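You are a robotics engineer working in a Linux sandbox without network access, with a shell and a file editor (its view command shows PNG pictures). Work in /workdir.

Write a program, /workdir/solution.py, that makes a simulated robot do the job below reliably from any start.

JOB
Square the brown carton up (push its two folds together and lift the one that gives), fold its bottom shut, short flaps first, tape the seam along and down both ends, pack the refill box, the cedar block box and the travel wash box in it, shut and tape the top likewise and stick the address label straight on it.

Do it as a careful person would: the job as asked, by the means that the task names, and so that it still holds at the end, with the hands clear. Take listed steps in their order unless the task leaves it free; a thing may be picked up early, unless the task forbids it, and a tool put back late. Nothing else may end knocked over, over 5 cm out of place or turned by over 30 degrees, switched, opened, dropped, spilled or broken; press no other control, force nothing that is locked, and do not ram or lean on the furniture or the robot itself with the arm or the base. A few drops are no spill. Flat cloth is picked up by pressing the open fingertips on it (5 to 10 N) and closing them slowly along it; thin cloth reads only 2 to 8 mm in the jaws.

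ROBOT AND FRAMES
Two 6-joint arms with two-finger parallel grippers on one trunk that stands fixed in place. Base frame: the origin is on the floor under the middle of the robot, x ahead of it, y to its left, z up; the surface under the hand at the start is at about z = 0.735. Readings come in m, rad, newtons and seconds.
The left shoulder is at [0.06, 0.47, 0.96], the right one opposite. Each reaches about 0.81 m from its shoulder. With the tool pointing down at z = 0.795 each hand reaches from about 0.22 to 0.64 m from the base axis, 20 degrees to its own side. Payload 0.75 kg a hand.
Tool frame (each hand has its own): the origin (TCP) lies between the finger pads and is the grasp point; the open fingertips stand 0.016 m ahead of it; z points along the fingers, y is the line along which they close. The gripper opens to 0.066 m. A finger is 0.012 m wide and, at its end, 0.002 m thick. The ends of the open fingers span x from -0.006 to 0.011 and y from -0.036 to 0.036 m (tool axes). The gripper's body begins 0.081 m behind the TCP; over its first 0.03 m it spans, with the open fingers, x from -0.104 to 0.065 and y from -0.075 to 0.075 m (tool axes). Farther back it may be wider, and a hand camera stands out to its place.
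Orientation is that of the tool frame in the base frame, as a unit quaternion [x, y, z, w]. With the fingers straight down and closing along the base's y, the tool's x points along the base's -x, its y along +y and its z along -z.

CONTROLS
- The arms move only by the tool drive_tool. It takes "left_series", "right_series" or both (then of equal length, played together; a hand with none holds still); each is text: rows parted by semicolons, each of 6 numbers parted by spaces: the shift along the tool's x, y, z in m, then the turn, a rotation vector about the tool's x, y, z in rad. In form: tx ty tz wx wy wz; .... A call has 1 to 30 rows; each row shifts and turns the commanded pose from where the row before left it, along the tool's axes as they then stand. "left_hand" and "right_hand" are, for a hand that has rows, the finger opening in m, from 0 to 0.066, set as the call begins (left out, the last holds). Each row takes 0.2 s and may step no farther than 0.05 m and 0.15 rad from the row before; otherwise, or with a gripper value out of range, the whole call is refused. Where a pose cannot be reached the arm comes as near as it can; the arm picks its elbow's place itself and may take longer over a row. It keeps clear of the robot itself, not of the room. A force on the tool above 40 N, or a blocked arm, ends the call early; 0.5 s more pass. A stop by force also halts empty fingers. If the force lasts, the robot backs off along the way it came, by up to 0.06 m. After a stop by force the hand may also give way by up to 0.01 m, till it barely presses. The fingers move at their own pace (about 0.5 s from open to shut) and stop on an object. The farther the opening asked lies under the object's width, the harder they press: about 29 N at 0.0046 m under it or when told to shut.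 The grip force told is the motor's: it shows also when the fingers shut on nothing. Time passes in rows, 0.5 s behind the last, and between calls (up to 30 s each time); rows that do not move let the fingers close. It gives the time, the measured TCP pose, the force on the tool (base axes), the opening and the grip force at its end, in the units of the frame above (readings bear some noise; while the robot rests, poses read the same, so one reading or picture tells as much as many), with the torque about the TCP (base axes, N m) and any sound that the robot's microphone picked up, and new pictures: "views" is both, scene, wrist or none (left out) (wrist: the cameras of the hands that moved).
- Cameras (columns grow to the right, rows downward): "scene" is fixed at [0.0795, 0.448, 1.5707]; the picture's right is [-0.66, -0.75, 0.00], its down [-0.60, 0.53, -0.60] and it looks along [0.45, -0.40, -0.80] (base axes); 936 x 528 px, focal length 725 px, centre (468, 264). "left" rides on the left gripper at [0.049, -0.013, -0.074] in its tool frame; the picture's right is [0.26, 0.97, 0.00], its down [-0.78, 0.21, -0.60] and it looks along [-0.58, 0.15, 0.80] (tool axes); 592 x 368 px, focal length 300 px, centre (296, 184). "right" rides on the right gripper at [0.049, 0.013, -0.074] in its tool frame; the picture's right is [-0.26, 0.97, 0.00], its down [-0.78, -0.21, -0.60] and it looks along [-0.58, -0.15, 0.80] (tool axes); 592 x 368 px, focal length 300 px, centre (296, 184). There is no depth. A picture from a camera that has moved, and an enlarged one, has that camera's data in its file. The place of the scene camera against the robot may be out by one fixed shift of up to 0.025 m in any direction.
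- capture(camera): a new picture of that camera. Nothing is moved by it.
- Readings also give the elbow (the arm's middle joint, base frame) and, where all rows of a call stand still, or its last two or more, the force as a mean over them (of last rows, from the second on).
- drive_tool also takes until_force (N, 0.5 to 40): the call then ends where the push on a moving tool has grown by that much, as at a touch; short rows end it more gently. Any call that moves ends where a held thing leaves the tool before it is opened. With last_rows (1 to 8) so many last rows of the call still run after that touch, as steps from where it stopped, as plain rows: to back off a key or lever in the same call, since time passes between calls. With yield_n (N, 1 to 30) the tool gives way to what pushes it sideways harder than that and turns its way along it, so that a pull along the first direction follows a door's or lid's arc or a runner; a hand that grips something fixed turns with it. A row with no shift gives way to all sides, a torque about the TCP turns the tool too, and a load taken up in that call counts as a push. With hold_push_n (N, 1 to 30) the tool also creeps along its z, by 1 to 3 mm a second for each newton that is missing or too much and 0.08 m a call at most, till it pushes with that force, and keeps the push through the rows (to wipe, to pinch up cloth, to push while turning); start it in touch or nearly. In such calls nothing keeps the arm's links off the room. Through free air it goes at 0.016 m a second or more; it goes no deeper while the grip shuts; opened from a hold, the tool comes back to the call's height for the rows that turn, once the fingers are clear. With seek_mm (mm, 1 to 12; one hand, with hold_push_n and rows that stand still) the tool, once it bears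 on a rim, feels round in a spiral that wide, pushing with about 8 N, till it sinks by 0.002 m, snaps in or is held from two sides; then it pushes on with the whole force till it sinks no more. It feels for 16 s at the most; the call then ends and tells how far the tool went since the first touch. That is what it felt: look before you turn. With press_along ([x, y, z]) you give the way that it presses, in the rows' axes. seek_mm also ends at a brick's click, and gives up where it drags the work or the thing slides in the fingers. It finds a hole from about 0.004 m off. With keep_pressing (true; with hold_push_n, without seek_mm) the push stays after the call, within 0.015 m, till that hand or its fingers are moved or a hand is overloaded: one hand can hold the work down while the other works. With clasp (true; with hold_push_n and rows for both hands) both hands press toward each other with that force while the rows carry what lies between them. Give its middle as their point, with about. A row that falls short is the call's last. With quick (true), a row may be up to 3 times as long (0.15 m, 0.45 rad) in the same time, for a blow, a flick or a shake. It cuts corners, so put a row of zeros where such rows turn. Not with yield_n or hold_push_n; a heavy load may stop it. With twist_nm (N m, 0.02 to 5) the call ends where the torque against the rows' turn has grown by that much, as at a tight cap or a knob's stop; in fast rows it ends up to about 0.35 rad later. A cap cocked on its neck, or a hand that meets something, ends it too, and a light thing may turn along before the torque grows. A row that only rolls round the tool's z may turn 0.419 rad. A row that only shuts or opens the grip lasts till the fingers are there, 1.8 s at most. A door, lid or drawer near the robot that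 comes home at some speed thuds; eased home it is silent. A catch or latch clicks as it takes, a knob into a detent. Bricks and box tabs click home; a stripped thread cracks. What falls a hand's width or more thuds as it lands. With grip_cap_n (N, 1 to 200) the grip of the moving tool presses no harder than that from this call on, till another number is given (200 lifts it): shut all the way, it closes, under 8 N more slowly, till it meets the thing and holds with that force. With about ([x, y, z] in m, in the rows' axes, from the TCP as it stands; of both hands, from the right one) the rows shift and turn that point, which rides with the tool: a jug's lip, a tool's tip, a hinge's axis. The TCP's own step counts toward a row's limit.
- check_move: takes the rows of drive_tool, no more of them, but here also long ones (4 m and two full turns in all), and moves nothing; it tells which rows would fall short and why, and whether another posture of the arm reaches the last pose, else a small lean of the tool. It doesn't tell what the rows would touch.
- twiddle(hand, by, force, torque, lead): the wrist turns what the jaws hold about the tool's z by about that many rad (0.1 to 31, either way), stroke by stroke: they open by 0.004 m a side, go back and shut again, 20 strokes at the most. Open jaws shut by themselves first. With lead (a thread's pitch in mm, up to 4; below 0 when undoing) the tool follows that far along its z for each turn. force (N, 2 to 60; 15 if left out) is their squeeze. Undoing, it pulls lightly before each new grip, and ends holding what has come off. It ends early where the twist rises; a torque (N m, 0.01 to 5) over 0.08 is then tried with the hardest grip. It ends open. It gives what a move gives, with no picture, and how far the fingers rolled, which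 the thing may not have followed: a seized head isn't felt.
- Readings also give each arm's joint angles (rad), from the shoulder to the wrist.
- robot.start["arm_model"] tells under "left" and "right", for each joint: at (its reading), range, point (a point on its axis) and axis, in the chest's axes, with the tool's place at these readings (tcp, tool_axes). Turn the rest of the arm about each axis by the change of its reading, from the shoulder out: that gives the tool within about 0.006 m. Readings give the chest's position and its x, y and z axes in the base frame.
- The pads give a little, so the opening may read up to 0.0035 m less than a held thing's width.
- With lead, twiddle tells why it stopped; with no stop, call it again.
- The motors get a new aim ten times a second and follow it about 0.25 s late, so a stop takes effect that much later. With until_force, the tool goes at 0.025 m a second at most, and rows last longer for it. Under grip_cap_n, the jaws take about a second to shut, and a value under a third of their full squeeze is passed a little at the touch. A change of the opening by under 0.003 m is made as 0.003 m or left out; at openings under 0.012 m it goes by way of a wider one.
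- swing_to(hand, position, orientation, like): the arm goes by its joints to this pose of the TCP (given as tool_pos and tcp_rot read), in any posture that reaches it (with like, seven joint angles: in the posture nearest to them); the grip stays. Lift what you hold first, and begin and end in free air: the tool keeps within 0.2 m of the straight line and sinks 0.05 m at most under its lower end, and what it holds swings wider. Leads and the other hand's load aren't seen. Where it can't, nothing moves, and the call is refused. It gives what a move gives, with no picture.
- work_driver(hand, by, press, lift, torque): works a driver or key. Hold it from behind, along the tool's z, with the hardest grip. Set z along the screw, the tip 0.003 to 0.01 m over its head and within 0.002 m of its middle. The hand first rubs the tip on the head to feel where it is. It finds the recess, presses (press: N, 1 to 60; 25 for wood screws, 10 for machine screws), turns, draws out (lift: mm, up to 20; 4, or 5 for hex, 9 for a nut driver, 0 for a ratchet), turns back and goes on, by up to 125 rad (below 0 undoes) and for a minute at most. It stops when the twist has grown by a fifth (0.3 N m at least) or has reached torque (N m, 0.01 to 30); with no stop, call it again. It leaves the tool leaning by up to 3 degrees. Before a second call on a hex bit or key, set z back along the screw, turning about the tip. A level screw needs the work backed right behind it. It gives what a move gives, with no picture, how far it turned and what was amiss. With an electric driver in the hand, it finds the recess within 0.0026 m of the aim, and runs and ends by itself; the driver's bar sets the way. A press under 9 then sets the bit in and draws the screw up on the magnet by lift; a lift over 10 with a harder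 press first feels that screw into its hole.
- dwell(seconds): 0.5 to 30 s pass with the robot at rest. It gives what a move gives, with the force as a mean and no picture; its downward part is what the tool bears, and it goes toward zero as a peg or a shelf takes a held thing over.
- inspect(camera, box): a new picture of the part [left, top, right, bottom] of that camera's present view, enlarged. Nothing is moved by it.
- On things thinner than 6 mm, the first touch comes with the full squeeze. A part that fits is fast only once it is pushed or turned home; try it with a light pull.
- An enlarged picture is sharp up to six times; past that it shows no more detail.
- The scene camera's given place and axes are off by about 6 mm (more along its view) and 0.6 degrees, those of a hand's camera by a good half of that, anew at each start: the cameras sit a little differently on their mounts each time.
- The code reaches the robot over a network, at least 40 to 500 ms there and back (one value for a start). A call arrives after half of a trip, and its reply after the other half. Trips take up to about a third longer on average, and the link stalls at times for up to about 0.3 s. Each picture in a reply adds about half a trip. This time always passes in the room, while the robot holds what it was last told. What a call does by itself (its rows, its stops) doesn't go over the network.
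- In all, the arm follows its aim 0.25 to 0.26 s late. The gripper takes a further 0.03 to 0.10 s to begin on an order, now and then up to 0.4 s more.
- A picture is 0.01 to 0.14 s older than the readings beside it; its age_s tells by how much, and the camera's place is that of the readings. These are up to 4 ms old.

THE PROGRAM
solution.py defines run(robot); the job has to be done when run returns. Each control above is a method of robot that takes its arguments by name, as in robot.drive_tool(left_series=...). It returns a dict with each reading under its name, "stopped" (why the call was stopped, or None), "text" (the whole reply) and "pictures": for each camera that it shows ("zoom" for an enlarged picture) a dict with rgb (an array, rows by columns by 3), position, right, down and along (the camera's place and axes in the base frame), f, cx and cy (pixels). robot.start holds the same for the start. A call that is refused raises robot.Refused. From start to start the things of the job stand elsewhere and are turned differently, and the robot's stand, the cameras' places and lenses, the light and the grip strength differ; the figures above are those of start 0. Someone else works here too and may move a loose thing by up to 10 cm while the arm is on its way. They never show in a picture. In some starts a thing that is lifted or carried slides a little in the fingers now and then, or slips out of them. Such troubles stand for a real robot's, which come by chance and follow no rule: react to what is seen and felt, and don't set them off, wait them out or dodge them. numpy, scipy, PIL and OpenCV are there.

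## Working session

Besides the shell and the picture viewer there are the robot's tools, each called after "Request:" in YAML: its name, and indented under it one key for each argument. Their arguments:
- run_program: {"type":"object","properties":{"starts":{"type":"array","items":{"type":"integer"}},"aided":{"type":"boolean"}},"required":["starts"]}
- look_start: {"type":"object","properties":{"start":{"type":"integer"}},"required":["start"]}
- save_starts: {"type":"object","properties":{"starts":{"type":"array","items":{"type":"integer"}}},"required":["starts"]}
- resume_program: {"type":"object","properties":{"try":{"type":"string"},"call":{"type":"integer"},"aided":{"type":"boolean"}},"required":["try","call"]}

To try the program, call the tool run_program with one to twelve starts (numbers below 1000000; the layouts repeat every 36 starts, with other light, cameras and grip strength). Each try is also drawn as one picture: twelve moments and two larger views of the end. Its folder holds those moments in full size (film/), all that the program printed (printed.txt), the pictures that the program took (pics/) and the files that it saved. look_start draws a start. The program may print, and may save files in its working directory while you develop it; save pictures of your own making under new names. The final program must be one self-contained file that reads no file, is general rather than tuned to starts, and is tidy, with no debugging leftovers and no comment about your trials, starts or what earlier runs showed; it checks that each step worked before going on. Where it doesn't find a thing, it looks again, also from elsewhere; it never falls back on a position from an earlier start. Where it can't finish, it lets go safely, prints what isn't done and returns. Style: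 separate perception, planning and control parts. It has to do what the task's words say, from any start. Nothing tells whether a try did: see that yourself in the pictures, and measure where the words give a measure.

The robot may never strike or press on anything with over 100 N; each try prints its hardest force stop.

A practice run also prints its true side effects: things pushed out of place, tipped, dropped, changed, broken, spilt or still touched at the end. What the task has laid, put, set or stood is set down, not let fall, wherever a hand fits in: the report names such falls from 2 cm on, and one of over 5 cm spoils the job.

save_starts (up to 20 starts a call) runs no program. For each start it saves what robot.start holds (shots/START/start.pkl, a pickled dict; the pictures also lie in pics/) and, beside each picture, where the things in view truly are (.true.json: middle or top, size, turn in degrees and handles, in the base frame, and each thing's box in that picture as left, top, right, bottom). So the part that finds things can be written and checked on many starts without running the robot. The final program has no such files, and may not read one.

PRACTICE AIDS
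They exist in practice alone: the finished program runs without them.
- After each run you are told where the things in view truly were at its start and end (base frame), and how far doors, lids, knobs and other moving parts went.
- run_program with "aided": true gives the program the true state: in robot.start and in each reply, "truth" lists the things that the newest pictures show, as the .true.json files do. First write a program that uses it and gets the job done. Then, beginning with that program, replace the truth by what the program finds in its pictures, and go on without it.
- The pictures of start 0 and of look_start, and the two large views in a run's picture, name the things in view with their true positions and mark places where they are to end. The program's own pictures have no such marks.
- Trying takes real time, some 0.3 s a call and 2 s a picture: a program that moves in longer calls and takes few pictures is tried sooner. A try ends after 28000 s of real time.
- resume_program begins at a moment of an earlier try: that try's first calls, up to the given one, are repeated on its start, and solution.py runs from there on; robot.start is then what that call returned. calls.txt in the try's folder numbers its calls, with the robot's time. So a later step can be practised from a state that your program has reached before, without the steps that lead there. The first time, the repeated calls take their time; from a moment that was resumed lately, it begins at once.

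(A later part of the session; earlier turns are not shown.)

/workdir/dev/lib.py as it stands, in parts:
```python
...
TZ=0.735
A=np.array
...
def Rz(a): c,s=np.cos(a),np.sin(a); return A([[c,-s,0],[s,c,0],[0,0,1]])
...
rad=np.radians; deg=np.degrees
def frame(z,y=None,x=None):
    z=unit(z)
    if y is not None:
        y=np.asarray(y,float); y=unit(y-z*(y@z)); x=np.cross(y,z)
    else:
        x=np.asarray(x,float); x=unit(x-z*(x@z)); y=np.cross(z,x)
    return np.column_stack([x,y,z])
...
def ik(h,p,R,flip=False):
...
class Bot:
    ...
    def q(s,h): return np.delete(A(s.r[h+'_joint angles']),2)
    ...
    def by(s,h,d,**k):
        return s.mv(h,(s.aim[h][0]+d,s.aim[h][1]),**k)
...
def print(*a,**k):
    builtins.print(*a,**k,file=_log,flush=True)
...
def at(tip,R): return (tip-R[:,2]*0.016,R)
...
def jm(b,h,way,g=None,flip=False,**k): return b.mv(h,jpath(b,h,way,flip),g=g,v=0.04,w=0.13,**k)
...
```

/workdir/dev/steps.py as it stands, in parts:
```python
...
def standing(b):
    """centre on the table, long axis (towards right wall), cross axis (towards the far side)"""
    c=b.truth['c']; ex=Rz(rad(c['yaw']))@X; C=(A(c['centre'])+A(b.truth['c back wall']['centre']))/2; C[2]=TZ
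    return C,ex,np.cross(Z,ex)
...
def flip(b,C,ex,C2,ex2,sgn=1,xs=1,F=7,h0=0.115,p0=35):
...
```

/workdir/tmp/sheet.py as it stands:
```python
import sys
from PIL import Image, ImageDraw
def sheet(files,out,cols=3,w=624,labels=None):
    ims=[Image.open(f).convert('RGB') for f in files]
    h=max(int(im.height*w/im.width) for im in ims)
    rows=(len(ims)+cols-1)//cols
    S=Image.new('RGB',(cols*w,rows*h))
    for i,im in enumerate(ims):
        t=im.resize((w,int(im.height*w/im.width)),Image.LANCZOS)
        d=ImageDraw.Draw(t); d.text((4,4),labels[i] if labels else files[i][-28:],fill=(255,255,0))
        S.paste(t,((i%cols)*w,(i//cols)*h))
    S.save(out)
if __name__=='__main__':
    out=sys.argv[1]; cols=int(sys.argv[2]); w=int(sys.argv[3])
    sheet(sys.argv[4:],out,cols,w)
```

```bash
cd /workdir; cat dev/lib.py
```

```text
import numpy as np, json, pickle
from scipy.spatial.transform import Rotation as Rot
np.set_printoptions(precision=4,suppress=True,linewidth=200)
TZ=0.735
A=np.array
def unit(v):
    v=np.asarray(v,float); return v/np.linalg.norm(v)
def Rx(a): c,s=np.cos(a),np.sin(a); return A([[1,0,0],[0,c,-s],[0,s,c]])
def Ry(a): c,s=np.cos(a),np.sin(a); return A([[c,0,s],[0,1,0],[-s,0,c]])
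def Rz(a): c,s=np.cos(a),np.sin(a); return A([[c,-s,0],[s,c,0],[0,0,1]])
def rv(v): return Rot.from_rotvec(v).as_matrix()
def logR(R): return Rot.from_matrix(R).as_rotvec()
rad=np.radians; deg=np.degrees
def frame(z,y=None,x=None):
    z=unit(z)
    if y is not None:
        y=np.asarray(y,float); y=unit(y-z*(y@z)); x=np.cross(y,z)
    else:
        x=np.asarray(x,float); x=unit(x-z*(x@z)); y=np.cross(z,x)
    return np.column_stack([x,y,z])
DOWN=np.diag([-1.,1,-1])
SH={'left':A([0.06,0.47,0.96]),'right':A([0.06,-0.47,0.96])}
SG={'left':-1,'right':1}
L1,A1,L2,L3=0.3059,0.1958,0.3,0.1997
QLO=A([-3.054,-1.815,0.035,-3.054,-1.8326,-3.054]); QHI=A([3.054,1.2217,3.1067,3.054,2.199,3.054])
def fk(h,q):
    s=SG[h]; R0=Rz(s*q[0])
    e=SH[h]+R0@Ry(q[1]+A1)@A([0,0,L1]); R2=R0@Ry(q[1]+q[2]); w=e+R2[:,2]*L2
    R=R2@Rz(s*q[3])@Ry(q[4])@Rz(s*q[5])
    return w+R[:,2]*L3,R,e,w
def ik(h,p,R,flip=False):
    s=SG[h]; d=p-R[:,2]*L3-SH[h]; az=np.arctan2(d[1],d[0]); r=np.hypot(d[0],d[1]); D=np.hypot(r,d[2])
    c=(D*D-L1*L1-L2*L2)/(2*L1*L2)
    if abs(c)>1: return None
    b=np.arccos(c); a=np.arctan2(r,d[2])-np.arctan2(L2*np.sin(b),L1+L2*c)
    q1=a-A1; q2=b+A1
    M=(Rz(az)@Ry(q1+q2)).T@R
    q4=np.arccos(np.clip(M[2,2],-1,1)); q3=np.arctan2(M[1,2],M[0,2]); q5=np.arctan2(M[2,1],-M[2,0])
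    if flip:
        q4=-q4; q3=(q3+2*np.pi)%(2*np.pi)-np.pi; q5=(q5+2*np.pi)%(2*np.pi)-np.pi
    return A([s*az,q1,q2,s*q3,q4,s*q5])
def proj(p,X):
    d=np.asarray(X,float)-p['position']; z=d@p['along']
    return np.stack([p['cx']+p['f']*(d@p['right'])/z,p['cy']+p['f']*(d@p['down'])/z],-1)
def ray(p,uv):
    uv=np.asarray(uv,float)
    return p['along']+np.multiply.outer((uv[...,0]-p['cx'])/p['f'],p['right'])+np.multiply.outer((uv[...,1]-p['cy'])/p['f'],p['down'])
def onz(p,uv,z):
    d=ray(p,uv); return p['position']+d*((z-p['position'][2])/d[...,2])[...,None]
def loadpic(f):
    from PIL import Image
    p={k:(A(v) if isinstance(v,list) else v) for k,v in json.load(open(f[:-4]+'.json')).items()}
    p['rgb']=A(Image.open(f).convert('RGB')); return p
H=('left','right')
KQ=A([78,400,160,80,110,20.])
FRIC=A([4.5,12.5,8,2.8,2.2,4.5])*1e-3
def sag(h,q):
    reach=L1*np.sin(q[1]+A1)+L2*np.sin(q[1]+q[2])
    return A([0,15+52*(reach-0.45),8,0,4,0])*1e-3
def ikn(h,p,R,near):
    best=None
    for fl in (False,True):
        q=ik(h,p,R,fl)
        if q is None: raise ValueError(f'unreachable {h} {p}')
        if best is None or np.abs(q-near)[3:].sum()<np.abs(best-near)[3:].sum(): best=q
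    return best
def jac(h,q):
    p,R,_,_=fk(h,q); J=np.zeros((6,6))
    for j in range(6):
        d=q.copy(); d[j]+=1e-5; p2,R2,_,_=fk(h,d); J[:,j]=np.r_[p2-p,logR(R2@R.T)]/1e-5
    return J
class Bot:
    def __init__(s,robot,state=None):
        s.robot=robot; s.r=dict(robot.start); s.truth={}; s.n=0; s.take(robot.start)
        s.scene=(robot.start.get('pictures') or {}).get('scene')
        s.aim={}; s.cmd={}; s.dir={}; s.bias={}; s.qa={}; s.hist={}; s.load={h:np.zeros(3) for h in H}; s.pay={h:(0,np.zeros(3),np.zeros(3)) for h in H}; s.x={}
        if state:
            f,n=state; st=pickle.load(open(f'/workdir/runs/{f}/hist.pkl','rb')); s.hist={k:v for k,v in st.items() if k<=n}
            s.n=n; s.aim,s.cmd,s.dir,s.bias,s.qa,s.truth,r,s.scene,s.load=st[n][:9]; s.r=dict(r,**s.r)
            if len(st[n])>9: s.pay,s.x=st[n][9:]
            return
        for h in H:
            p,_=s.pose(h); q=s.qm(h,s.q(h)); s.cmd[h]=(fk(h,q-sag(h,q)*0.8)[0],DOWN); s.aim[h]=s.pose(h); s.qa[h]=q
            s.dir[h]=np.zeros(6); s.bias[h]=np.zeros(6)
    def save(s):
        import copy
        sc=s.scene and {k:v for k,v in s.scene.items() if k!='rgb'}
        s.hist[s.n]=copy.deepcopy((s.aim,s.cmd,s.dir,s.bias,s.qa,s.truth,{k:v for k,v in s.r.items() if k not in('pictures','text','truth','arm_model')},sc,s.load,s.pay,s.x))
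        pickle.dump(s.hist,open('hist.pkl','wb'))
    def take(s,r):
        s.r.update(r)
        for t in r.get('truth') or []: s.truth[t['name'].replace('brown carton','c')]=dict(t,at=s.n)
        return r
    def call(s,name,**k):
        s.n+=1
        r=s.take(getattr(s.robot,name)(**k)); s.save()
        for l in r['text'].split('\n'):
            if 'sound' in l or 'heard' in l or 'reach' in l: print('   !!',s.n,l)
        return r
    def pose(s,h): return A(s.r[h+'_tool_pos']),Rot.from_quat(s.r[h+'_tcp_rot']).as_matrix()
    def q(s,h): return np.delete(A(s.r[h+'_joint angles']),2)
    def qm(s,h,near=None): return ikn(h,*s.pose(h),s.q(h))
    def force(s,h): return A(s.r[h+'_wrist_force'])
    def rep(s,h,tag=''):
        p,R=s.pose(h); cp,cR=s.aim[h]
        print(f"#{s.n} {tag} {h[0]} p{np.round(p,3)} e{np.round((p-cp)*1000).astype(int)} er{np.round(deg(logR(R@cR.T)),1)} F{np.round(s.force(h)).astype(int)} T{A(s.r[h+'_ft_torque'])} w{s.r[h+'_grip_width']} g{s.r[h+'_grasp_force']:.0f} {'STOP' if s.r['stopped'] else ''}")
    def comp(s,h,q,d,F=None):
        F=s.load[h] if F is None else F
        R=fk(h,q)[1]; wt,com,pt=s.pay[h]
        W=np.r_[F+wt*Z,np.cross(R@pt,F)+np.cross(R@com,wt*Z)]
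        return fk(h,q+FRIC*d-sag(h,q)+s.bias[h]+(jac(h,q).T@W/KQ if W.any() else 0))[:2]
    def swing(s,h,p,R,flip=False):
        q=ik(h,A(p,float),R,flip); d=np.sign(q-s.q(h)); cp,cR=s.comp(h,q,d)
        r=s.call('swing_to',hand=h,position=[float(x) for x in cp],orientation=Rot.from_matrix(cR).as_quat().tolist(),like=[float(x) for x in np.insert(q,2,0)])
        s.cmd[h]=(cp,cR); s.aim[h]=(A(p,float),R); s.qa[h]=q; s.dir[h]=d; s.save(); return r
    def go(s,left=None,right=None,v=0.03,w=0.12,lg=None,rg=None,views='none',hold=0,lF=None,rF=None,**k):
        """left/right: lists of (p,R) waypoints, equal length"""
        way={h:([x] if isinstance(x,tuple) else x) for h,x in (('left',left),('right',right)) if x is not None}
        cur={h:s.aim[h] for h in way}; seq={h:[] for h in way}
        for i in range(len(next(iter(way.values())))):
            n=1
            for h in way:
                p,R=way[h][i]; n=max(n,np.linalg.norm(p-cur[h][0])/v,np.linalg.norm(logR(cur[h][1].T@R))/w)
            n=int(np.ceil(n-1e-6))
            for h in way:
                p,R=way[h][i]; p0,R0=cur[h]; om=logR(R0.T@R)
                seq[h]+=[(p0+(p-p0)*j/n,R0@rv(om*j/n)) for j in range(1,n+1)]
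                cur[h]=(A(p,float),R)
        plan={}
        for h in way:
            seq[h]+=[seq[h][-1]]*hold
            q0,d=s.qa[h],s.dir[h]; plan[h]=[]
            F0=s.load[h]; F1={'left':lF,'right':rF}[h]; F1=F0 if F1 is None else A(F1,float); s.load[h]=F1
            for i,(p,R) in enumerate(seq[h]):
                q=ikn(h,p,R,q0)
                if (q<QLO).any() or (q>QHI).any() or np.abs(q-q0).max()>0.6: raise ValueError(f'limit {h} {p} {q} {q0}')
                d=np.clip(d+np.clip((q-q0)/0.002,-1,1),-1,1); q0=q
                plan[h].append(((p,R),q,d,s.comp(h,q,d,F0+(F1-F0)*(i+1)/len(seq[h]))))
        N=len(next(iter(seq.values())))
        for a in range(0,N,30):
            kw=dict(k); old={}
            for h in way:
                p0,R0=s.cmd[h]; rows=[]; old[h]=[(s.aim[h],s.qa[h],s.dir[h],s.cmd[h])]+plan[h][a:a+30]
                for _,_,_,(p,R) in plan[h][a:a+30]:
                    if np.linalg.norm(p-p0)>0.049 or np.linalg.norm(logR(R0.T@R))>0.149: print('LONG ROW',np.linalg.norm(p-p0),np.linalg.norm(logR(R0.T@R)))
                    rows.append(' '.join('%.6f'%x for x in np.r_[R0.T@(p-p0),logR(R0.T@R)])); p0,R0=p,R
                kw[h+'_series']='; '.join(rows); s.aim[h],s.qa[h],s.dir[h],s.cmd[h]=old[h][-1]
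            if lg is not None: kw['left_hand']=lg
            if rg is not None: kw['right_hand']=rg
            r=s.call('drive_tool',views=views if a+30>=N else 'none',**kw)
            if r['stopped']:
                import re
                if 'as was asked' not in r['stopped']: print('STOP',r['stopped'])
                m=re.search(r'row (\d+)',r['stopped']); i=int(m.group(1)) if m else len(old[h])-1
                for h in way:
                    (pa,Ra),(pb,Rb)=old[h][i-1][3],old[h][i][3]; pm=s.pose(h)[0]; L=np.linalg.norm(pb-pa)
                    s.cmd[h]=(pa+(pb-pa)*((pm-pa)@(pb-pa))/L**2 if L>1e-5 else pb,Rb)
                    if 'now the measured' in r['text']: s.cmd[h]=s.pose(h)
                    s.aim[h]=(pm,old[h][i][0][1]); s.qa[h]=ikn(h,*s.aim[h],s.q(h)); s.dir[h]=np.zeros(6); s.load[h]=np.zeros(3)
                s.save()
                break
        return r
    def settle(s,h,n=2,tol=0.0015):
        for i in range(n):
            if np.linalg.norm(s.pose(h)[0]-s.aim[h][0])<tol: break
            e=s.qa[h]-s.qm(h); big=np.abs(e)>0.002; same=np.sign(e)*s.dir[h]>0.5
            s.bias[h]=s.bias[h]+np.where(big,e*np.where(same,0.9,0.6),0)
            s.dir[h]=np.where(big,np.sign(e),s.dir[h])
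            s.mv(h,s.aim[h])
    def mv(s,h,way,g=None,F=None,**k):
        return s.go(**{h:way,h[0]+'g':g,h[0]+'F':F},**k)
    def by(s,h,d,**k):
        return s.mv(h,(s.aim[h][0]+d,s.aim[h][1]),**k)
    def zoom(s,X,radius,cam='scene'):
        p=s.scene
        c=proj(p,X); m=radius*p['f']/((A(X)-p['position'])@p['along'])
        b=[max(0,c[0]-m*1.3),max(0,c[1]-m*.75),min(935,c[0]+m*1.3),min(527,c[1]+m*.75)]
        return s.call('inspect',camera=cam,box=[int(x) for x in b])
import builtins
_log=open('log.txt','w') if 'runs' in __import__('os').getcwd() else None
def print(*a,**k):
    builtins.print(*a,**k,file=_log,flush=True)
def cstate(b,tag=''):
    now=b.n; o=[]
    for n,t in b.truth.items():
        if t['at']!=now: continue
        if n=='c': o.append(f"C{t['centre']} y{t['yaw']} t{t['tilt']}")
        elif n.startswith('c ') and 'now' in t and abs(t['now'])>0.3: o.append(''.join(w[0] for w in n.split()[1:])+f"={t['now']:.1f}")
    print(f'  #{b.n}',tag,' '.join(sorted(o)))
def snap(b,tag=''):
    r=b.call('capture',camera='scene'); b.scene=r['pictures']['scene']; cstate(b,tag); return r
Z=A([0,0,1.]); X=A([1.,0,0]); Y=A([0,1.,0])
if _log is None: print=builtins.print

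def tool(inw,th): return frame(inw*np.sin(rad(th))-Z*np.cos(rad(th)),x=-inw*np.cos(rad(th))-Z*np.sin(rad(th)))
def at(tip,R): return (tip-R[:,2]*0.016,R)
def gstate(b,tag='',h='right'):
    g=b.truth['red tape gun']
    if g['at']!=b.n: print('  gun not seen'); return
    p,R=b.pose(h)
    print(f"  #{b.n} {tag} gun c{g['centre']} y{g['yaw']} t{g['tilt']} | tool: c{np.round(R.T@(A(g['centre'])-p),3)} h{np.round(R.T@(A(g['handles'][0])-p),3)}")

ROLLER=A([0.1415,-0.051,0]); BLADE=A([0.130,-0.0265,0])
def gun_in_tool(b,h='right'):
    g=b.truth['red tape gun']; p,R=b.pose(h); c=R.T@(A(g['centre'])-p); hd=R.T@(A(g['handles'][0])-p)
    gy=A([0,-1.,0]); gx=c-hd; gx[1]=0; gx=unit(gx)
    Rg=np.column_stack([gx,gy,np.cross(gx,gy)]); c[1]=-0.017
    b.x['gun']=(c,Rg); b.pay[h]=(5.0,c+Rg@A([0.01,0,0]),c+Rg@ROLLER); b.save()
    print('  gun in tool',c,'theta',deg(np.arctan2(gx[2],gx[0])))
def gpose(b,roller,u,gam):
    c,Rg=b.x['gun']; g=rad(gam); gx=-Z*np.cos(g)+u*np.sin(g); gy=-u*np.cos(g)-Z*np.sin(g)
    R=np.column_stack([gx,gy,np.cross(gx,gy)])@Rg.T
    return (roller-R@(c+Rg@ROLLER),R)
def rollerpos(b,h='right'):
    c,Rg=b.x['gun']; p,R=b.pose(h); return p+R@(c+Rg@ROLLER)
def pickgun(b):
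    g=b.truth['red tape gun']; c=A(g['centre']); ex=Rz(rad(g['yaw']))@X; ey=np.cross(Z,ex); th=35
    z=-Z*np.cos(rad(th))+ex*np.sin(rad(th)); R=frame(z,x=ex); p=c-0.058*ex-0.017*ey+0.008*z
    b.swing('right',p+0.09*Z,R); b.settle('right'); b.mv('right',(p,R),g=0.055,v=0.02); b.settle('right')
    b.mv('right',(p,R),g=0.0,hold=5); b.x['pick']=(p,R)
    b.pay['right']=(5.0,R.T@(c+0.01*ex-p),np.zeros(3))
    b.mv('right',(p+0.2*Z,R),v=0.02,hold=5,views='scene'); b.rep('right'); gstate(b); gun_in_tool(b)
def look(b,h,X,radius):
    cam={'left':(A([0.049,-0.013,-0.074]),A([0.26,0.97,0]),A([-0.78,0.21,-0.60]),A([-0.58,0.15,0.80])),'right':(A([0.049,0.013,-0.074]),A([-0.26,0.97,0]),A([-0.78,-0.21,-0.60]),A([-0.58,-0.15,0.80]))}[h]
    p,R=b.pose(h); P=dict(position=p+R@cam[0],right=R@cam[1],down=R@cam[2],along=R@cam[3],f=300,cx=296,cy=184)
    c=proj(P,X); m=radius*300/((A(X)-P['position'])@P['along'])
    return b.call('inspect',camera=h,box=[int(x) for x in (max(0,c[0]-m*1.25),max(0,c[1]-m*.78),min(591,c[0]+m*1.25),min(367,c[1]+m*.78))])
def chis(inw,th,xdir):
    """closed fingers as chisel pointing down and towards inw; tool x near xdir"""
    s=np.cross(Z,inw); return frame(inw*np.sin(rad(th))-Z*np.cos(rad(th)),x=s*np.sign(s@xdir))
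def tip(b,h):
    p,R=b.pose(h); return p+0.016*R[:,2]
def jpath(b,h,way,flip=False):
    q0=b.qa[h]; out=[]
    for p,R in ([way] if isinstance(way,tuple) else way):
        q=ik(h,A(p,float),R,flip)
        if q is None or (q<QLO).any() or (q>QHI).any(): raise ValueError(f'jm {h} {p} {q}')
        n=max(1,int(np.ceil(np.abs(q-q0).max()/0.01))); last=fk(h,q0)[:2]; ql=q0
        for j in range(1,n+1):
            qq=q0+(q-q0)*j/n; c=fk(h,qq)[:2]
            if j==n or np.linalg.norm(c[0]-last[0])>0.026 or np.linalg.norm(logR(last[1].T@c[1]))>0.095 or np.abs(qq-ql).max()>0.12: out.append(c); last=c; ql=qq
        q0=q
    return out
def jm(b,h,way,g=None,flip=False,**k): return b.mv(h,jpath(b,h,way,flip),g=g,v=0.04,w=0.13,**k)
CAMS={'left':(A([0.049,-0.013,-0.074]),A([0.26,0.97,0]),A([-0.78,0.21,-0.60]),A([-0.58,0.15,0.80])),'right':(A([0.049,0.013,-0.074]),A([-0.26,0.97,0]),A([-0.78,-0.21,-0.60]),A([-0.58,-0.15,0.80]))}
def campose(h,eye,target,up=Z,v=90):
    c,r,d,a=CAMS[h]; w=unit(a+d*(v-184)/300); R=frame(A(target)-eye,x=up)@frame(w,x=-d).T
    return (A(eye)-R@c,R)
def gtrue(b,C,ex,zt):
    g=b.truth['red tape gun']; u=-ex; ey=np.cross(Z,ex); d=A(g['centre'])-A(g['handles'][0])
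    ga=np.arctan2(d@u,-d[2])+np.arctan2(0.017,0.0935); ro=np.arcsin(d@ey/0.0935)
    gx=unit((-Z*np.cos(ga)+u*np.sin(ga))*np.cos(ro)+ey*np.sin(ro)); gy=-u*np.cos(ga)-Z*np.sin(ga)
    r=A(g['centre'])+0.1415*gx-0.051*gy-C
    return f"true gam {deg(ga):.1f} roll {deg(ro):.1f} roller {np.round([r@ex,r@ey,r[2]-zt],4)} seen {g['at']==b.n}"
def push(b,h):
    """force that the hand's working point puts on its surroundings, from the joints' deflection"""
    q=b.qa[h]; J=jac(h,q); R=fk(h,q)[1]; r=R@b.pay[h][2]
    Jp=J[:3]+np.cross(J[3:].T,r).T; M=Jp.T/KQ[:,None]/FRIC[:,None]
    return b.load[h]+np.linalg.lstsq(M,(q-b.qm(h))/FRIC,rcond=None)[0]
```

```bash
cd /workdir; cat dev/steps.py; echo ------; cat solution.py; echo -----; cat dev/dry.py; cat last.sh
```

```text
from lib import *
def square(b,amax=142):
    c=b.truth['c']; C=A(c['centre']); C[2]=TZ; ex=Rz(rad(c['yaw']))@X
    Rr=chis(-ex,25,-X); o=ex*np.cos(rad(25))-Z*np.sin(rad(25))
    L=lambda x,z,th=25: at(C+x*ex+z*Z,chis(ex,th,-X)); R=lambda x,z: at(C+x*ex+z*Z-0.033*o,Rr)
    b.swing('left',*L(-0.128,0.06)); b.swing('right',*R(0.274,0.06))
    b.go(L(-0.128,0.015),R(0.274,0.015),lg=0,rg=0.066); b.settle('left'); b.settle('right')
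    b.go(L(-0.128,-0.002),R(0.274,-0.001),v=0.005)
    rt=lambda: tip(b,'right')+0.033*o
    zl=tip(b,'left')[2]-TZ; zr=rt()[2]-TZ; print('touch',zl,zr,b.force('left')[2],b.force('right')[2])
    b.go(L(-0.126,zl+0.0025),R(0.272,zr+0.008),v=0.005); b.settle('left',tol=0.0007); b.settle('right',tol=0.0007)
    b.go(L(-0.112,zl+0.0025),R(0.260,zr+0.008),v=0.005)
    b.go(b.aim['left'],b.aim['right'],lF=10*ex,rF=-10*ex,hold=3)
    gap=lambda: (rt()-tip(b,'left'))@ex
    print('z',tip(b,'left')[2]-TZ-zl,rt()[2]-TZ-zr,gap())
    b.go(b.aim['left'],R(0.257,zr+0.048),v=0.005)
    for F in (14,18,22,25):
        d=unit(ex+0.11*Z)
        b.go(b.aim['left'],b.aim['right'],lF=F*d,rF=-F*d,hold=6); snap(b,f"F{F} {b.force('left')@ex:.0f} {b.force('right')@ex:.0f} gap {gap():.4f}")
        if b.truth['c left wall']['now']>8: break
    else: return False
    rtip=lambda a,hx: (hx+0.15*np.cos(rad(a)),zr+0.003+0.15*np.sin(rad(a)))
    def step(al,F,P=0):
        ls,rs=[],[]
        for a in al:
            hx=0.26-0.15*max(np.cos(rad(a)),0)
            ls.append(L(hx-0.222,zl+0.0025,max(25,a-48))); rs.append(R(*rtip(a,hx)))
        d=unit((0.22+0.15*np.cos(rad(a)))*ex+0.15*np.sin(rad(a))*Z)
        b.go(ls,rs,lF=F*d,rF=-F*d-P*Z,v=0.012); b.rep('left',a); b.rep('right'); snap(b)
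    step([20,25,30],11); step(range(35,61,5),9); step(range(65,86,5),6); step([90,96],5,7)
    b.mv('left',[L(-0.01,0.02,48),L(-0.09,0.1,40),L(-0.2,0.25,25)],F=0*Z); snap(b)
    for al,F in ((range(100,121,5),-3*ex-8*Z),(list(range(125,amax,5))+[amax],-1*ex-5*Z)):
        b.mv('right',[R(*rtip(a,0.26)) for a in al],F=F,v=0.01); b.rep('right',al[-1]); snap(b)
    b.mv('right',[R(*(A(rtip(a,0.26))+[0.0,0.005])) for a in range(amax,84,-5)],F=0*Z,v=0.01)
    b.by('right',0.08*Z+0.05*ex); snap(b)
    return True

def pinch_pose(Hh,ex,pitch,eta=28,depth=0.022,back=0):
    a0=np.cross(Z,ex); a=a0*np.cos(rad(pitch))-Z*np.sin(rad(pitch)); e=rad(eta)
    z=np.cos(e)*a+np.sin(e)*ex; R=frame(z,x=-np.cos(e)*ex+np.sin(e)*a)
    return (Hh-a*(0.075-depth)-z*back,R)
def standing(b):
    """centre on the table, long axis (towards right wall), cross axis (towards the far side)"""
    c=b.truth['c']; ex=Rz(rad(c['yaw']))@X; C=(A(c['centre'])+A(b.truth['c back wall']['centre']))/2; C[2]=TZ
    return C,ex,np.cross(Z,ex)
def arc(hinge,inw,r,a,off=0.003):
    a=rad(a); return hinge+r*(Z*np.cos(a)+inw*np.sin(a))+off*(Z*np.sin(a)-inw*np.cos(a))
def flap_pinch(hinge,inw,a,xdir,eta=0,depth=0.022,back=0):
    """pinch on a flap folded inward by a; the tool leans by eta towards xdir (its +x side)"""
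    f=Z*np.cos(rad(a))+inw*np.sin(rad(a)); s=np.cross(Z,inw); s=s*np.sign(s@xdir)
    z=-f*np.cos(rad(eta))-s*np.sin(rad(eta))
    return (hinge+f*(0.075-depth)-z*back,frame(z,x=s))
def lean(inw,th,side,eta):
    """closing axis in the plane of inw and Z, leaning outward by th and towards side (tool +x) by eta"""
    R=chis(inw,th,side); return R@Ry(-rad(eta))
def short_flaps(b,C,ex,zh,amax=122,xs=None):
    ey=np.cross(Z,ex); inw={'left':ex,'right':-ex}; w=0.04
    def P(h,r,a,off,th):
        o=inw[h]*np.cos(rad(th))+Z*np.sin(rad(th))
        return at(arc(C-inw[h]*0.1115+zh*Z,inw[h],r,a,off)+w/2*o,lean(inw[h],th,-ey,ETA[h]))
    ETA={'left':0,'right':np.interp(ex[0],[0.5,0.8],[0,10])}
    for h in H: b.swing(h,*P(h,0.10,0,0.015,0))
    b.go(P('left',0.10,0,0.015,0),P('right',0.10,0,0.015,0),lg=w,rg=w)
    b.go(P('left',0.052,0,0.015,0),P('right',0.052,0,0.015,0))
    for h in H: b.settle(h)
    r=lambda a: np.interp(a,[0,70,110],[0.052,0.052,0.043]); th=lambda a: np.interp(a,[10,100],[0,48])
    for al in ((0,10,20),(30,40,50),(60,70,80,90),(100,110),(amax,)):
        F=np.interp(al[-1],[0,60],[2,5]); n=lambda h: F*(inw[h]*np.cos(rad(al[-1]))-Z*np.sin(rad(al[-1])))
        b.go(*[[P(h,r(a),a,0.002,th(a)) for a in al] for h in H],v=0.01,lF=n('left'),rF=n('right'))
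        b.rep('left',al[-1]); b.rep('right'); snap(b)
        if b.truth['c left wall']['now']<70: return False
    b.go(*[[P(h,0.045,a,0.008,48) for a in (100,80,60)]+[P(h,0.09,0,0.02,30)] for h in H],v=0.015,lF=0*Z,rF=0*Z); snap(b)
    return True
def squeeze(b,C,ex,zh,depth=0.035,w=0.016):
    ey=np.cross(Z,ex); inw={'left':ex,'right':-ex}; ETA={'left':0,'right':8}
    def P(h,x,z): return at(C-inw[h]*(0.1115-x)+(zh+z)*Z+0.012*ey,lean(inw[h],0,-ey,ETA[h]))
    b.go(*[P(h,0.0,0.085) for h in H],lg=0.066,rg=0.066)
    b.go(*[P(h,0.007,0.045) for h in H])
    for h in H: b.settle(h)
    b.go(*[P(h,0.007,-depth) for h in H],v=0.012); snap(b)
    b.go(*[b.aim[h] for h in H],lg=w,rg=w,hold=4); b.rep('left',w); b.rep('right'); b.call('dwell',seconds=1); snap(b)
    b.go(*[b.aim[h] for h in H],lg=0.066,rg=0.066,hold=2)
    b.go(*[P(h,0.007,0.085) for h in H],v=0.02); snap(b)
def end_pinch(C,ex,zh,side,a,eta=70,back=0,over=0.021,r=0.05):
    ey=np.cross(Z,ex); f=Z*np.cos(rad(a))-side*ey*np.sin(rad(a)); e=rad(eta)
    z=np.sin(e)*ex-np.cos(e)*f
    return at(C+side*0.0765*ey+zh*Z-(0.11-over)*ex+r*f-back*z,frame(z,x=f))
def crease(b,C,ex,zh,side,amax=76):
    P=lambda a,back=0: end_pinch(C,ex,zh,side,a,back=back)
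    b.mv('left',P(0,0.05),g=0.04); b.settle('left'); b.mv('left',P(0),v=0.02); b.mv('left',P(0),g=0,hold=4); snap(b)
    b.mv('left',[P(a) for a in (10,20,30,40)],w=0.08); b.rep('left'); snap(b)
    b.mv('left',[P(a) for a in (50,60,70,amax)],w=0.08,hold=8); b.rep('left'); snap(b)
    b.mv('left',[P(a) for a in (65,55,45)],w=0.08); b.mv('left',P(45),g=0.025,hold=2); b.mv('left',P(45,0.06)); snap(b)
def press_pose(C,ex,z,s,eta=30):
    return at(C+z*Z+s*ex,lean(-np.cross(Z,ex),0,-ex,eta))
def side_hold(C,ex,z,s=0.02,y=0.058,th=45):
    ey=np.cross(Z,ex); return at(C+s*ex+y*ey+z*Z,frame(-ey*np.sin(rad(th))-Z*np.cos(rad(th)),x=Z))
def tape(b,C,ex,zt,g0=20):
    u=-ex; ey=np.cross(Z,ex)
    G=lambda s,z,g: gpose(b,C+s*ex+(zt+z)*Z,u,g)
    def rp(tag=''):
        b.rep('right',tag); r=rollerpos(b)-C; print('   roller',np.round([r@ex,r@ey,r[2]-zt],4))
    b.mv('right',G(0.14,-0.058,g0),v=0.015)
    b.mv('right',G(0.125,-0.058,g0),v=0.005,F=6*u,hold=3); rp('wall')
    b.mv('right',G(0.125,-0.004,g0),v=0.008); rp()
    b.mv('right',G(0.122,0.017,g0),v=0.006,F=0*u)
    b.mv('right',[G(0.106,0.017,g0),G(0.106,0.011,g0)],v=0.005); rp('over')
    b.mv('right',G(0.104,0.011,g0),v=0.005,F=-7*Z+1*u,hold=2); rp('down')
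    b.mv('right',G(0.045,0.011,10),v=0.008,w=0.05,F=-7*Z+2*u); rp(); gstate(b)
    b.by('left',0.03*Z-0.03*ex,F=0*Z,v=0.015); snap(b)
    jm(b,'left',[side_hold(C,ex,zt+0.04,-0.05,0.09),side_hold(C,ex,zt+0.02)]); b.settle('left')
    b.mv('left',side_hold(C,ex,zt+0.004),v=0.01); b.mv('left',side_hold(C,ex,zt+0.004),F=-15*Z,hold=2); b.rep('left'); snap(b)
    b.mv('right',[G(-0.02,0.011,-15),G(-0.108,0.011,-40)],v=0.008,w=0.05); rp('end'); snap(b); gstate(b)
    b.mv('right',G(-0.11,0.013,-40),v=0.006,F=0*u,hold=1)
    b.mv('right',[G(-0.130,0.013,-40),G(-0.130,-0.008,-45)],v=0.006); rp('over')
    b.mv('right',G(-0.125,-0.008,-45),v=0.005,F=6*ex,hold=2); rp('wall')
    b.mv('right',G(-0.125,-0.062,-48),v=0.008); rp(); snap(b); gstate(b)
    b.mv('right',G(-0.135,-0.062,-48),v=0.008,F=0*u); 
    b.mv('right',G(-0.18,-0.05,-25),v=0.012); rp('cut')
    b.mv('right',G(-0.16,0.04,-10),v=0.02); snap(b)
def flip(b,C,ex,C2,ex2,sgn=1,xs=1,F=7,h0=0.115,p0=35):
    def P(h,t,z,a,out=0.0):
        e=Rz(t*np.arctan2(np.cross(ex,ex2)[2],ex@ex2))@ex; ey=np.cross(Z,e); c=C+(C2-C)*t+z*Z
        if h=='left':
            Q=rv(ey*rad(a)*sgn); p=rad(p0)*np.cos(rad(a))
            return at(c+(0.078+out)*ey,frame(-ey*np.cos(p)-Q@Z*np.sin(p),y=xs*(Q@e)))
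        return at(c-(0.078+out)*ey,frame(ey*np.cos(rad(p0))-Z*np.sin(rad(p0)),x=Z))
    if b is None: return P
    ey=np.cross(Z,ex); ey2=np.cross(Z,ex2); h1=0.2095-h0
    jm(b,'left',P('left',0,h0+0.12,0,0.04),g=0.066); jm(b,'right',P('right',0,h0+0.12,0,0.04),g=0.0)
    b.go(*[P(h,0,h0,0,0.015) for h in H]); [b.settle(h) for h in H]
    b.go(*[P(h,0,h0,0) for h in H],v=0.008); b.go(*[P(h,0,h0,0) for h in H],lF=-F*ey,rF=F*ey,hold=4); b.rep('left'); b.rep('right'); snap(b)
    b.go(*[P(h,0,0.2,0) for h in H],v=0.02); b.rep('left'); b.rep('right'); snap(b)
    for al in (range(10,61,10),range(70,121,10),range(130,181,10)):
        b.go(*[[P(h,a/180,0.2,a) for a in al] for h in H],w=0.12,lF=-F*ey2,rF=F*ey2); b.rep('left'); b.rep('right'); snap(b)
    b.go(*[P(h,1,h1+0.02,180) for h in H],v=0.02); snap(b)
    b.go(*[P(h,1,h1-0.004,180) for h in H],v=0.008); snap(b)
    b.go(*[P(h,1,h1-0.004,180,0.005) for h in H],lF=0*Z,rF=0*Z,hold=2); b.go(*[P(h,1,h1+0.02,180,0.05) for h in H]); snap(b)
------
import sys; sys.path.insert(0,'/workdir/dev')
from lib import *
from steps import *
def run(robot):
    b=Bot(robot,('053_start26',230)); zt=0.2095
    C,ex,ey=standing(b); u=-ex; B=A([u,ey,Z])
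    b.by('left',0.1*Y+0.05*Z)
    p,R=b.x['pick']; p=p-0.02*Y
    jm(b,'right',[(p+0.33*Z-0.04*Y,R)]); b.mv('right',[(p+0.09*Z-0.02*Y,R),(p+0.05*Z,R)],v=0.02); b.settle('right')
    b.pay['right']=(2.0,)+b.pay['right'][1:]
    b.mv('right',(p,R),v=0.008); b.rep('right'); snap(b); print(b.truth['red tape gun'])
    b.pay['right']=(0,np.zeros(3),np.zeros(3))
    b.mv('right',(p,R),g=0.055,hold=3); b.mv('right',[(p+0.06*Z-0.01*Y,R),(p+0.3*Z-0.04*Y,R)]); snap(b); print(b.truth['red tape gun'])
    jm(b,'right',campose('right',C+0.23*ex-0.06*ey+0.3*Z,C+0.113*ex+0.16*Z,up=Z-ex*0.2+ey*0.6),g=0.066); b.call('capture',camera='right')
-----
"""dry run of solution.py: python3 dev/dry.py START | RUN CALL"""
import sys,os,pickle,runpy; sys.path.insert(0,'/workdir/dev')
from lib import *
import lib
class Dry:
    class Refused(Exception): pass
    def __init__(s,a):
        if len(a)==1:
            s.start=pickle.load(open(f'/workdir/shots/{a[0]}/start.pkl','rb'))
            s.truth=[dict(v,name=k) for k,v in pickle.load(open('/workdir/tmp/truth0.pkl','rb'))[int(a[0])].items()]
            s.cmd={h:(A(s.start[h+'_tool_pos']),DOWN) for h in H}
        else:
            st=pickle.load(open(f'/workdir/runs/{a[0]}/hist.pkl','rb'))[int(a[1])]
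            s.start=dict(st[6],pictures={'scene':st[7]},text=''); s.truth=[dict(v) for v in st[5].values()]; s.cmd=dict(st[1])
        s.start['truth']=s.truth; s.r=dict(s.start); s.t=0
    def out(s):
        for h in H:
            p,R=s.cmd[h]; q0=np.delete(A(s.r[h+'_joint angles']),2)
            try: q=ikn(h,p,R,q0)
            except ValueError: q=q0
            s.r[h+'_tool_pos']=list(p); s.r[h+'_tcp_rot']=list(Rot.from_matrix(R).as_quat()); s.r[h+'_joint angles']=list(np.insert(q,2,0))
        s.r.update(stopped=None,text='',truth=s.truth); return dict(s.r)
    def drive_tool(s,**k):
        for h in H:
            if h+'_series' in k:
                p,R=s.cmd[h]
                for row in k[h+'_series'].split(';'):
                    v=A(row.split(),float); p=p+R@v[:3]; R=R@rv(v[3:])
                    assert np.linalg.norm(v[:3])<=0.05 and np.linalg.norm(v[3:])<=0.15,('long row',h,v)
                s.cmd[h]=(p,R)
        return s.out()
    def swing_to(s,hand,position,orientation,like):
        s.cmd[hand]=(A(position),Rot.from_quat(orientation).as_matrix()); s.r[hand+'_joint angles']=like; return s.out()
    def capture(s,**k): return s.out()
    inspect=dwell=capture
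os.chdir('/workdir/tmp')
lib.print=lambda *a,**k: None
lib.Bot.settle=lambda *a,**k: None
if os.environ.get('G'):
    def git(b,h='right'):
        t=rad(47.6); gx=A([np.cos(t),0,np.sin(t)]); gy=A([0,-1.,0]); Rg=np.column_stack([gx,gy,np.cross(gx,gy)]); c=A([0.0436,-0.017,0.0351])
        b.x['gun']=(c,Rg); b.pay[h]=(5.0,c+Rg@A([0.01,0,0]),c+Rg@ROLLER)
    lib.gun_in_tool=git
runpy.run_path('/workdir/solution.py')['run'](Dry(sys.argv[1:])); sys.stdout.write('dry ok\n')
#!/bin/bash
# prints log of the newest run, builds tmp/s1.png from the pictures taken after the resume point
d=$(ls -d runs/* | tail -1); echo $d; cut -c1-${W:-190} $d/log.txt; tail -1 $d/calls.txt
f=$(ls $d/pics/*.png | grep -E "_(${CAM:-scene|zoom|left|right})" | grep -v /000_ | tail -n +${FROM:-2} | tail -${N:-16})
[ -n "$f" ] && python3 tmp/sheet.py tmp/s1.png ${1:-3} ${2:-624} $f
```

```bash
cd /workdir; cat > tmp/t.py <<'E'
import sys; sys.path.insert(0,'/workdir/dev')
from lib import *
from steps import *
C=A([0.356,-0.048,TZ]); ex=Rz(rad(-29))@X; ey=np.cross(Z,ex)
for p0 in (15,25,35,45,50):
  for z in (0.1,0.2,0.3):
    p,R=at(C-0.078*ey+z*Z,frame(ey*np.cos(rad(p0))-Z*np.sin(rad(p0)),x=Z))
    print(p0,z,np.round(deg(ik('right',p,R))),np.round(deg(ik('right',p,R,True))))
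P=flip(None,C,ex,C,ex)
for a in range(0,181,30): print(a,np.round(deg(ik('left',*P('left',0,0.2,a)))))
E
python3 tmp/t.py; sed -n 1,5p runs/054_start26/log.txt; ls runs/054_start26 runs/054_start26/film
```

```text
15 0.1 [ 48.  30. 144. 166.  69.   1.] [  48.   30.  144.  -14.  -69. -179.]
15 0.2 [ 48.   5. 146. 162.  47.   9.] [  48.    5.  146.  -18.  -47. -171.]
15 0.3 [ 48. -13. 139. 146.  24.  28.] [  48.  -13.  139.  -34.  -24. -152.]
25 0.1 [ 48.  22. 143. 165.  50.   4.] [  48.   22.  143.  -15.  -50. -176.]
25 0.2 [ 48.  -0. 142. 155.  28.  17.] [  48.   -0.  142.  -25.  -28. -163.]
25 0.3 [ 48. -15. 133. 100.  12.  74.] [  48.  -15.  133.  -80.  -12. -106.]
35 0.1 [ 49.  16. 140. 161.  31.   9.] [  49.   16.  140.  -19.  -31. -171.]
35 0.2 [ 49.  -3. 136. 126.  12.  46.] [  49.   -3.  136.  -54.  -12. -134.]
35 0.3 [ 49. -14. 125.  34.  18. 140.] [  49.  -14.  125. -146.  -18.  -40.]
45 0.1 [ 50.  13. 134. 146.  14.  25.] [  50.   13.  134.  -34.  -14. -155.]
45 0.2 [ 50.  -3. 129.  38.  12. 134.] [  50.   -3.  129. -142.  -12.  -46.]
45 0.3 [ 50. -12. 117.  15.  31. 159.] [  50.  -12.  117. -165.  -31.  -21.]
50 0.1 [ 51.  12. 131. 113.   7.  59.] [  51.   12.  131.  -67.   -7. -121.]
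50 0.2 [ 51.  -2. 125.  21.  19. 152.] [  51.   -2.  125. -159.  -19.  -28.]
50 0.3 [ 51. -10. 112.  11.  38. 164.] [  51.  -10.  112. -169.  -38.  -16.]
0 [  35.   38.   72.   58.   74. -103.]
30 [ 34.  52.  51.  62.  95. -73.]
60 [ 32.  58.  53.  77.  99. -51.]
90 [ 31.  49.  76.  91.  89. -36.]
120 [ 32.  37.  94.  96.  70. -12.]
150 [35. 30. 92. 77. 59. 33.]
180 [35. 38. 72. 58. 74. 77.]
#236  r p[ 0.349 -0.292  0.758] e[ 0 -1  1] er[-0.3  0.1  0. ] F[-3 -2  0] T[-0.19  0.2  -0.13] w0.0205 g24 
  #237  C[0.318, -0.115, 0.876] y-29.0 t90 bbf=89.4 bw=92.5 fbf=90.2 ftf=1.4 lbf=91.9 lw=87.5 rbf=90.9 rw=87.5
{'name': 'red tape gun', 'centre': [0.376, -0.342, 0.772], 'size': [0.307, 0.125, 0.058], 'yaw': -72.0, 'tilt': 8, 'foot_top_z': [0.734, 0.809], 'handles': [[0.33, -0.258, 0.769]], 'at': 237}
  #240  C[0.318, -0.115, 0.876] y-29.0 t90 bbf=89.4 btf=1.9 bw=92.5 fbf=90.2 lbf=91.9 lw=87.5 rbf=90.9 rw=87.5
{'name': 'red tape gun', 'centre': [0.377, -0.341, 0.764], 'size': [0.307, 0.125, 0.058], 'yaw': -69.0, 'tilt': 0, 'foot_top_z': [0.735, 0.793], 'handles': [[0.328, -0.26, 0.764]], 'at': 240}
runs/054_start26:
calls.txt
film
film.png
hist.pkl
log.txt
pics
printed.txt
solution.py

runs/054_start26/film:
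00_267s.png
01_267s.png
02_283s.png
03_283s.png
04_301s.png
05_301s.png
06_317s.png
07_317s.png
08_322s.png
09_322s.png
10_331s.png
11_331s.png
```

```bash
cd /workdir; python3 - <<'E'
s=open('dev/steps.py').read()
s=s.replace("return at(c-(0.078+out)*ey,frame(ey*np.cos(rad(p0))-Z*np.sin(rad(p0)),x=Z))","return at(c-(0.078+out)*ey,frame(ey*np.cos(rad(20))-Z*np.sin(rad(20)),x=-Z))")
s=s.replace("jm(b,'right',P('right',0,h0+0.12,0,0.04),g=0.0)","jm(b,'right',P('right',0,h0+0.12,0,0.03),g=0.0,flip=True)")
open('dev/steps.py','w').write(s)
E
cat > solution.py <<'E'
import sys; sys.path.insert(0,'/workdir/dev')
from lib import *
from steps import *
def run(robot):
    b=Bot(robot,('054_start26',243))
    C,ex,ey=standing(b); print(np.round(deg(b.q('right'))),np.round(deg(b.q('left'))))
    b.by('right',0.1*Z-0.05*Y)
    flip(b,C,ex,C,ex)
    print(np.round(deg(b.q('right'))),np.round(deg(b.q('left'))))
E
python3 dev/dry.py 054_start26 243
```

```text
dry ok
```

Request:
resume_program:
  try: "054_start26"
  call: 243
  aided: true

```text
start 26: the program ran to its end; ended at 375 s after 27 calls; force stops 0; side effects: none; picture: runs/055_start26/film.png
truly, at the start (base frame, m): brown carton middle [0.435, 0.12, 0.737], turned -90.0 degrees; refill box middle [0.344, 0.383, 0.755], turned -164.0 degrees; brown carton inside top [0.375, 0.12, 0.813], turned -90.0 degrees; cedar block box middle [0.652, 0.31, 0.75], turned 152.0 degrees; travel wash box middle [0.649, 0.154, 0.752], turned -96.0 degrees; address label middle [0.565, -0.275, 0.81], turned -90.0 degrees; brown carton back bottom flap middle [0.331, -0.03, 0.746], turned to 0.0 degrees (shut 90.0, open 0.0); brown carton back wall middle [0.435, -0.03, 0.746], turned to 178.0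 degrees (shut 90.0, open 0.0); brown carton front bottom flap middle [0.331, 0.12, 0.737], turned to 0.0 degrees (shut 90.0, open 0.0); brown carton left bottom flap middle [0.335, 0.155, 0.743], turned to 0.0 degrees (shut 90.0, open 0.0); brown carton back top flap middle [0.539, -0.03, 0.746], turned to 0.0 degrees (shut 90.0, open 0.0); brown carton left wall middle [0.435, 0.155, 0.743], turned to 2.0 degrees (shut 90.0, open 0.0); red tape gun middle [0.383, -0.316, 0.764], turned -70.0 degrees; brown carton left top flap middle [0.535, 0.155, 0.743], turned to 0.0 degrees (shut 90.0, open 0.0); brown carton front top flap middle [0.539, 0.12, 0.737], turned to 0.0 degrees (shut 90.0, open 0.0); label feeder middle [0.591, -0.275, 0.772], turned -90.0 degrees
truly, at the end (base frame, m): brown carton middle [0.329, -0.122, 0.848], turned 61.0 degrees; cedar block box middle [0.652, 0.31, 0.75], turned 152.0 degrees; travel wash box middle [0.649, 0.154, 0.752], turned -96.0 degrees; address label middle [0.565, -0.275, 0.81], turned -90.0 degrees; brown carton back wall middle [0.404, 0.012, 0.849], turned to 92.4 degrees (shut 90.0, open 0.0); brown carton back top flap middle [0.314, 0.063, 0.849], turned to 0.1 degrees (shut 90.0, open 0.0); brown carton front top flap middle [0.239, -0.071, 0.848], turned to 0.2 degrees (shut 90.0, open 0.0); brown carton back bottom flap middle [0.443, -0.053, 0.847], turned to 89.4 degrees (shut 90.0, open 0.0); brown carton front bottom flap middle [0.405, -0.12, 0.85], turned to 90.2 degrees (shut 90.0, open 0.0); brown carton left wall middle [0.364, -0.059, 0.96], turned to 87.6 degrees (shut 90.0, open 0.0); brown carton left bottom flap middle [0.418, -0.089, 0.922], turned to 90.1 degrees (shut 90.0, open 0.0);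 brown carton right bottom flap middle [0.423, -0.081, 0.775], turned to 89.9 degrees (shut 90.0, open 0.0); brown carton right wall middle [0.369, -0.05, 0.737], turned to 87.6 degrees (shut 90.0, open 0.0); brown carton left top flap middle [0.277, -0.01, 0.96], turned to 0.1 degrees (shut 90.0, open 0.0); brown carton right top flap middle [0.282, -0.002, 0.737], turned to 0.0 degrees (shut 90.0, open 0.0); red tape gun middle [0.377, -0.341, 0.764], turned -69.0 degrees
truly, parts that move: brown carton back bottom flap turns from 90 (shut) to 0 (open) degrees: 0 at the start, 0 to 89.4 on the way, 89.4 at the end; brown carton back wall turns from 90 (shut) to 0 (open) degrees: 178 at the start, 92.4 to 178 on the way, 92.4 at the end; brown carton front bottom flap turns from 90 (shut) to 0 (open) degrees: 0 at the start, 0 to 90.2 on the way, 90.2 at the end; brown carton left bottom flap turns from 90 (shut) to 0 (open) degrees: 0 at the start, 0 to 91.9 on the way, 90.1 at the end; brown carton back top flap turns from 90 (shut) to 0 (open) degrees: 0 at the start, 0 to 1.9 on the way, 0.1 at the end; brown carton left wall turns from 90 (shut) to 0 (open) degrees: 2 at the start, 2 to 87.6 on the way, 87.6 at the end; brown carton left top flap turns from 90 (shut) to 0 (open) degrees: 0 at the start, 0 to 0.1 on the way, 0.1 at the end; brown carton front top flap turns from 90 (shut) to 0 (open) degrees: 0 at the start, 0 to 1.4 on the way, 0.2 at the end
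```

```bash
cd /workdir; N=9 ./last.sh 3 624
```

```text
runs/055_start26
[14. 41. 67. 60. 91. 72.] [26. 32. 58. 45. 97. 83.]
#254  l p[0.403 0.032 0.859] e[1 2 0] er[ 0.3 -0.1  0.3] F[ 2 11  1] T[ 0.07 -0.02 -0.1 ] w0.066 g0 
#254  r p[ 0.314 -0.131  0.854] e[ 1  0 -1] er[ 0.   0.2 -0.5] F[ -7 -11   3] T[ 0.03 -0.04  0.02] w0.0 g20 
  #255  C[0.318, -0.115, 0.877] y-29.0 t90 bbf=89.4 btf=0.9 bw=92.5 fbf=90.2 lbf=91.9 lw=87.5 rbf=90.9 rw=87.5
#256  l p[0.401 0.032 0.938] e[-2  2 -6] er[ 0.4  0.2 -0.3] F[ 3  6 -5] T[-0.02 -0.04  0.05] w0.066 g0 
#256  r p[ 0.312 -0.129  0.945] e[-2  2  4] er[ 0.4 -0.5  0.1] F[-3 -6 -3] T[-0.06 -0.02  0.01] w0.0 g19 
  #257  C[0.315, -0.109, 0.965] y-29.0 t103 bbf=89.4 bw=92.5 fbf=90.2 lbf=91.9 lw=87.5 rbf=90.8 rw=87.5
#258  l p[0.409 0.032 0.938] e[1 2 1] er[-0.2 -0.5  0.1] F[10  5 -2] T[-0.22  0.06 -0.27] w0.066 g0 
#258  r p[ 0.312 -0.129  0.946] e[-1  2  6] er[ 0.6 -0.7  0.2] F[-3 -6 -4] T[ 0.03 -0.03  0.01] w0.0 g20 
  #259  C[0.316, -0.113, 0.966] y-27.0 t91 bbf=89.4 bw=92.5 fbf=90.2 lbf=91.9 lw=87.5 rbf=90.8 rw=87.5
#260  l p[0.403 0.039 0.929] e[ 3  5 -9] er[0.8 0.3 0.5] F[ 9  4 -6] T[ 0.01 -0.03 -0.11] w0.066 g0 
#260  r p[ 0.312 -0.129  0.947] e[-1  2  7] er[ 0.7 -0.7  0.2] F[-4 -7 -1] T[-0.08 -0.04 -0.03] w0.0 g20 
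  #261  C[0.323, -0.119, 0.957] y-46.0 t93 bbf=89.4 bw=92.5 fbf=90.2 lbf=90.8 lw=87.5 rbf=89.9 rw=87.5
#262  l p[0.405 0.035 0.938] e[ 3  5 -6] er[ 0.6 -0.4  0.3] F[-2 12 -1] T[-0.06 -0.07 -0.04] w0.066 g0 
#262  r p[ 0.311 -0.128  0.949] e[-2  3  9] er[ 0.9 -0.8  0.3] F[-5 -9 -1] T[ 0.   -0.03  0.03] w0.0 g20 
  #263  C[0.323, -0.117, 0.955] y-119.0 t101 bbf=89.4 bw=92.5 fbf=90.2 lbf=90.3 lw=87.5 rbf=89.9 rw=87.5
  #265  C[0.328, -0.12, 0.848] y61.0 t88 bbf=89.4 bw=92.5 fbf=90.2 lbf=90.2 lw=87.5 rbf=89.9 rw=87.5
  #267  C[0.331, -0.119, 0.848] y61.0 t88 bbf=89.4 bw=92.5 fbf=90.2 lbf=90.1 lw=87.6 rbf=89.9 rw=87.6
  #270  C[0.329, -0.122, 0.848] y61.0 t88 bbf=89.4 bw=92.4 fbf=90.2 lbf=90.1 lw=87.6 rbf=89.9 rw=87.6
[ 44.  20. 154. -17. -64.   2.] [29. 45. 77. 59. 72. 64.]
270 374.5 s capture
```

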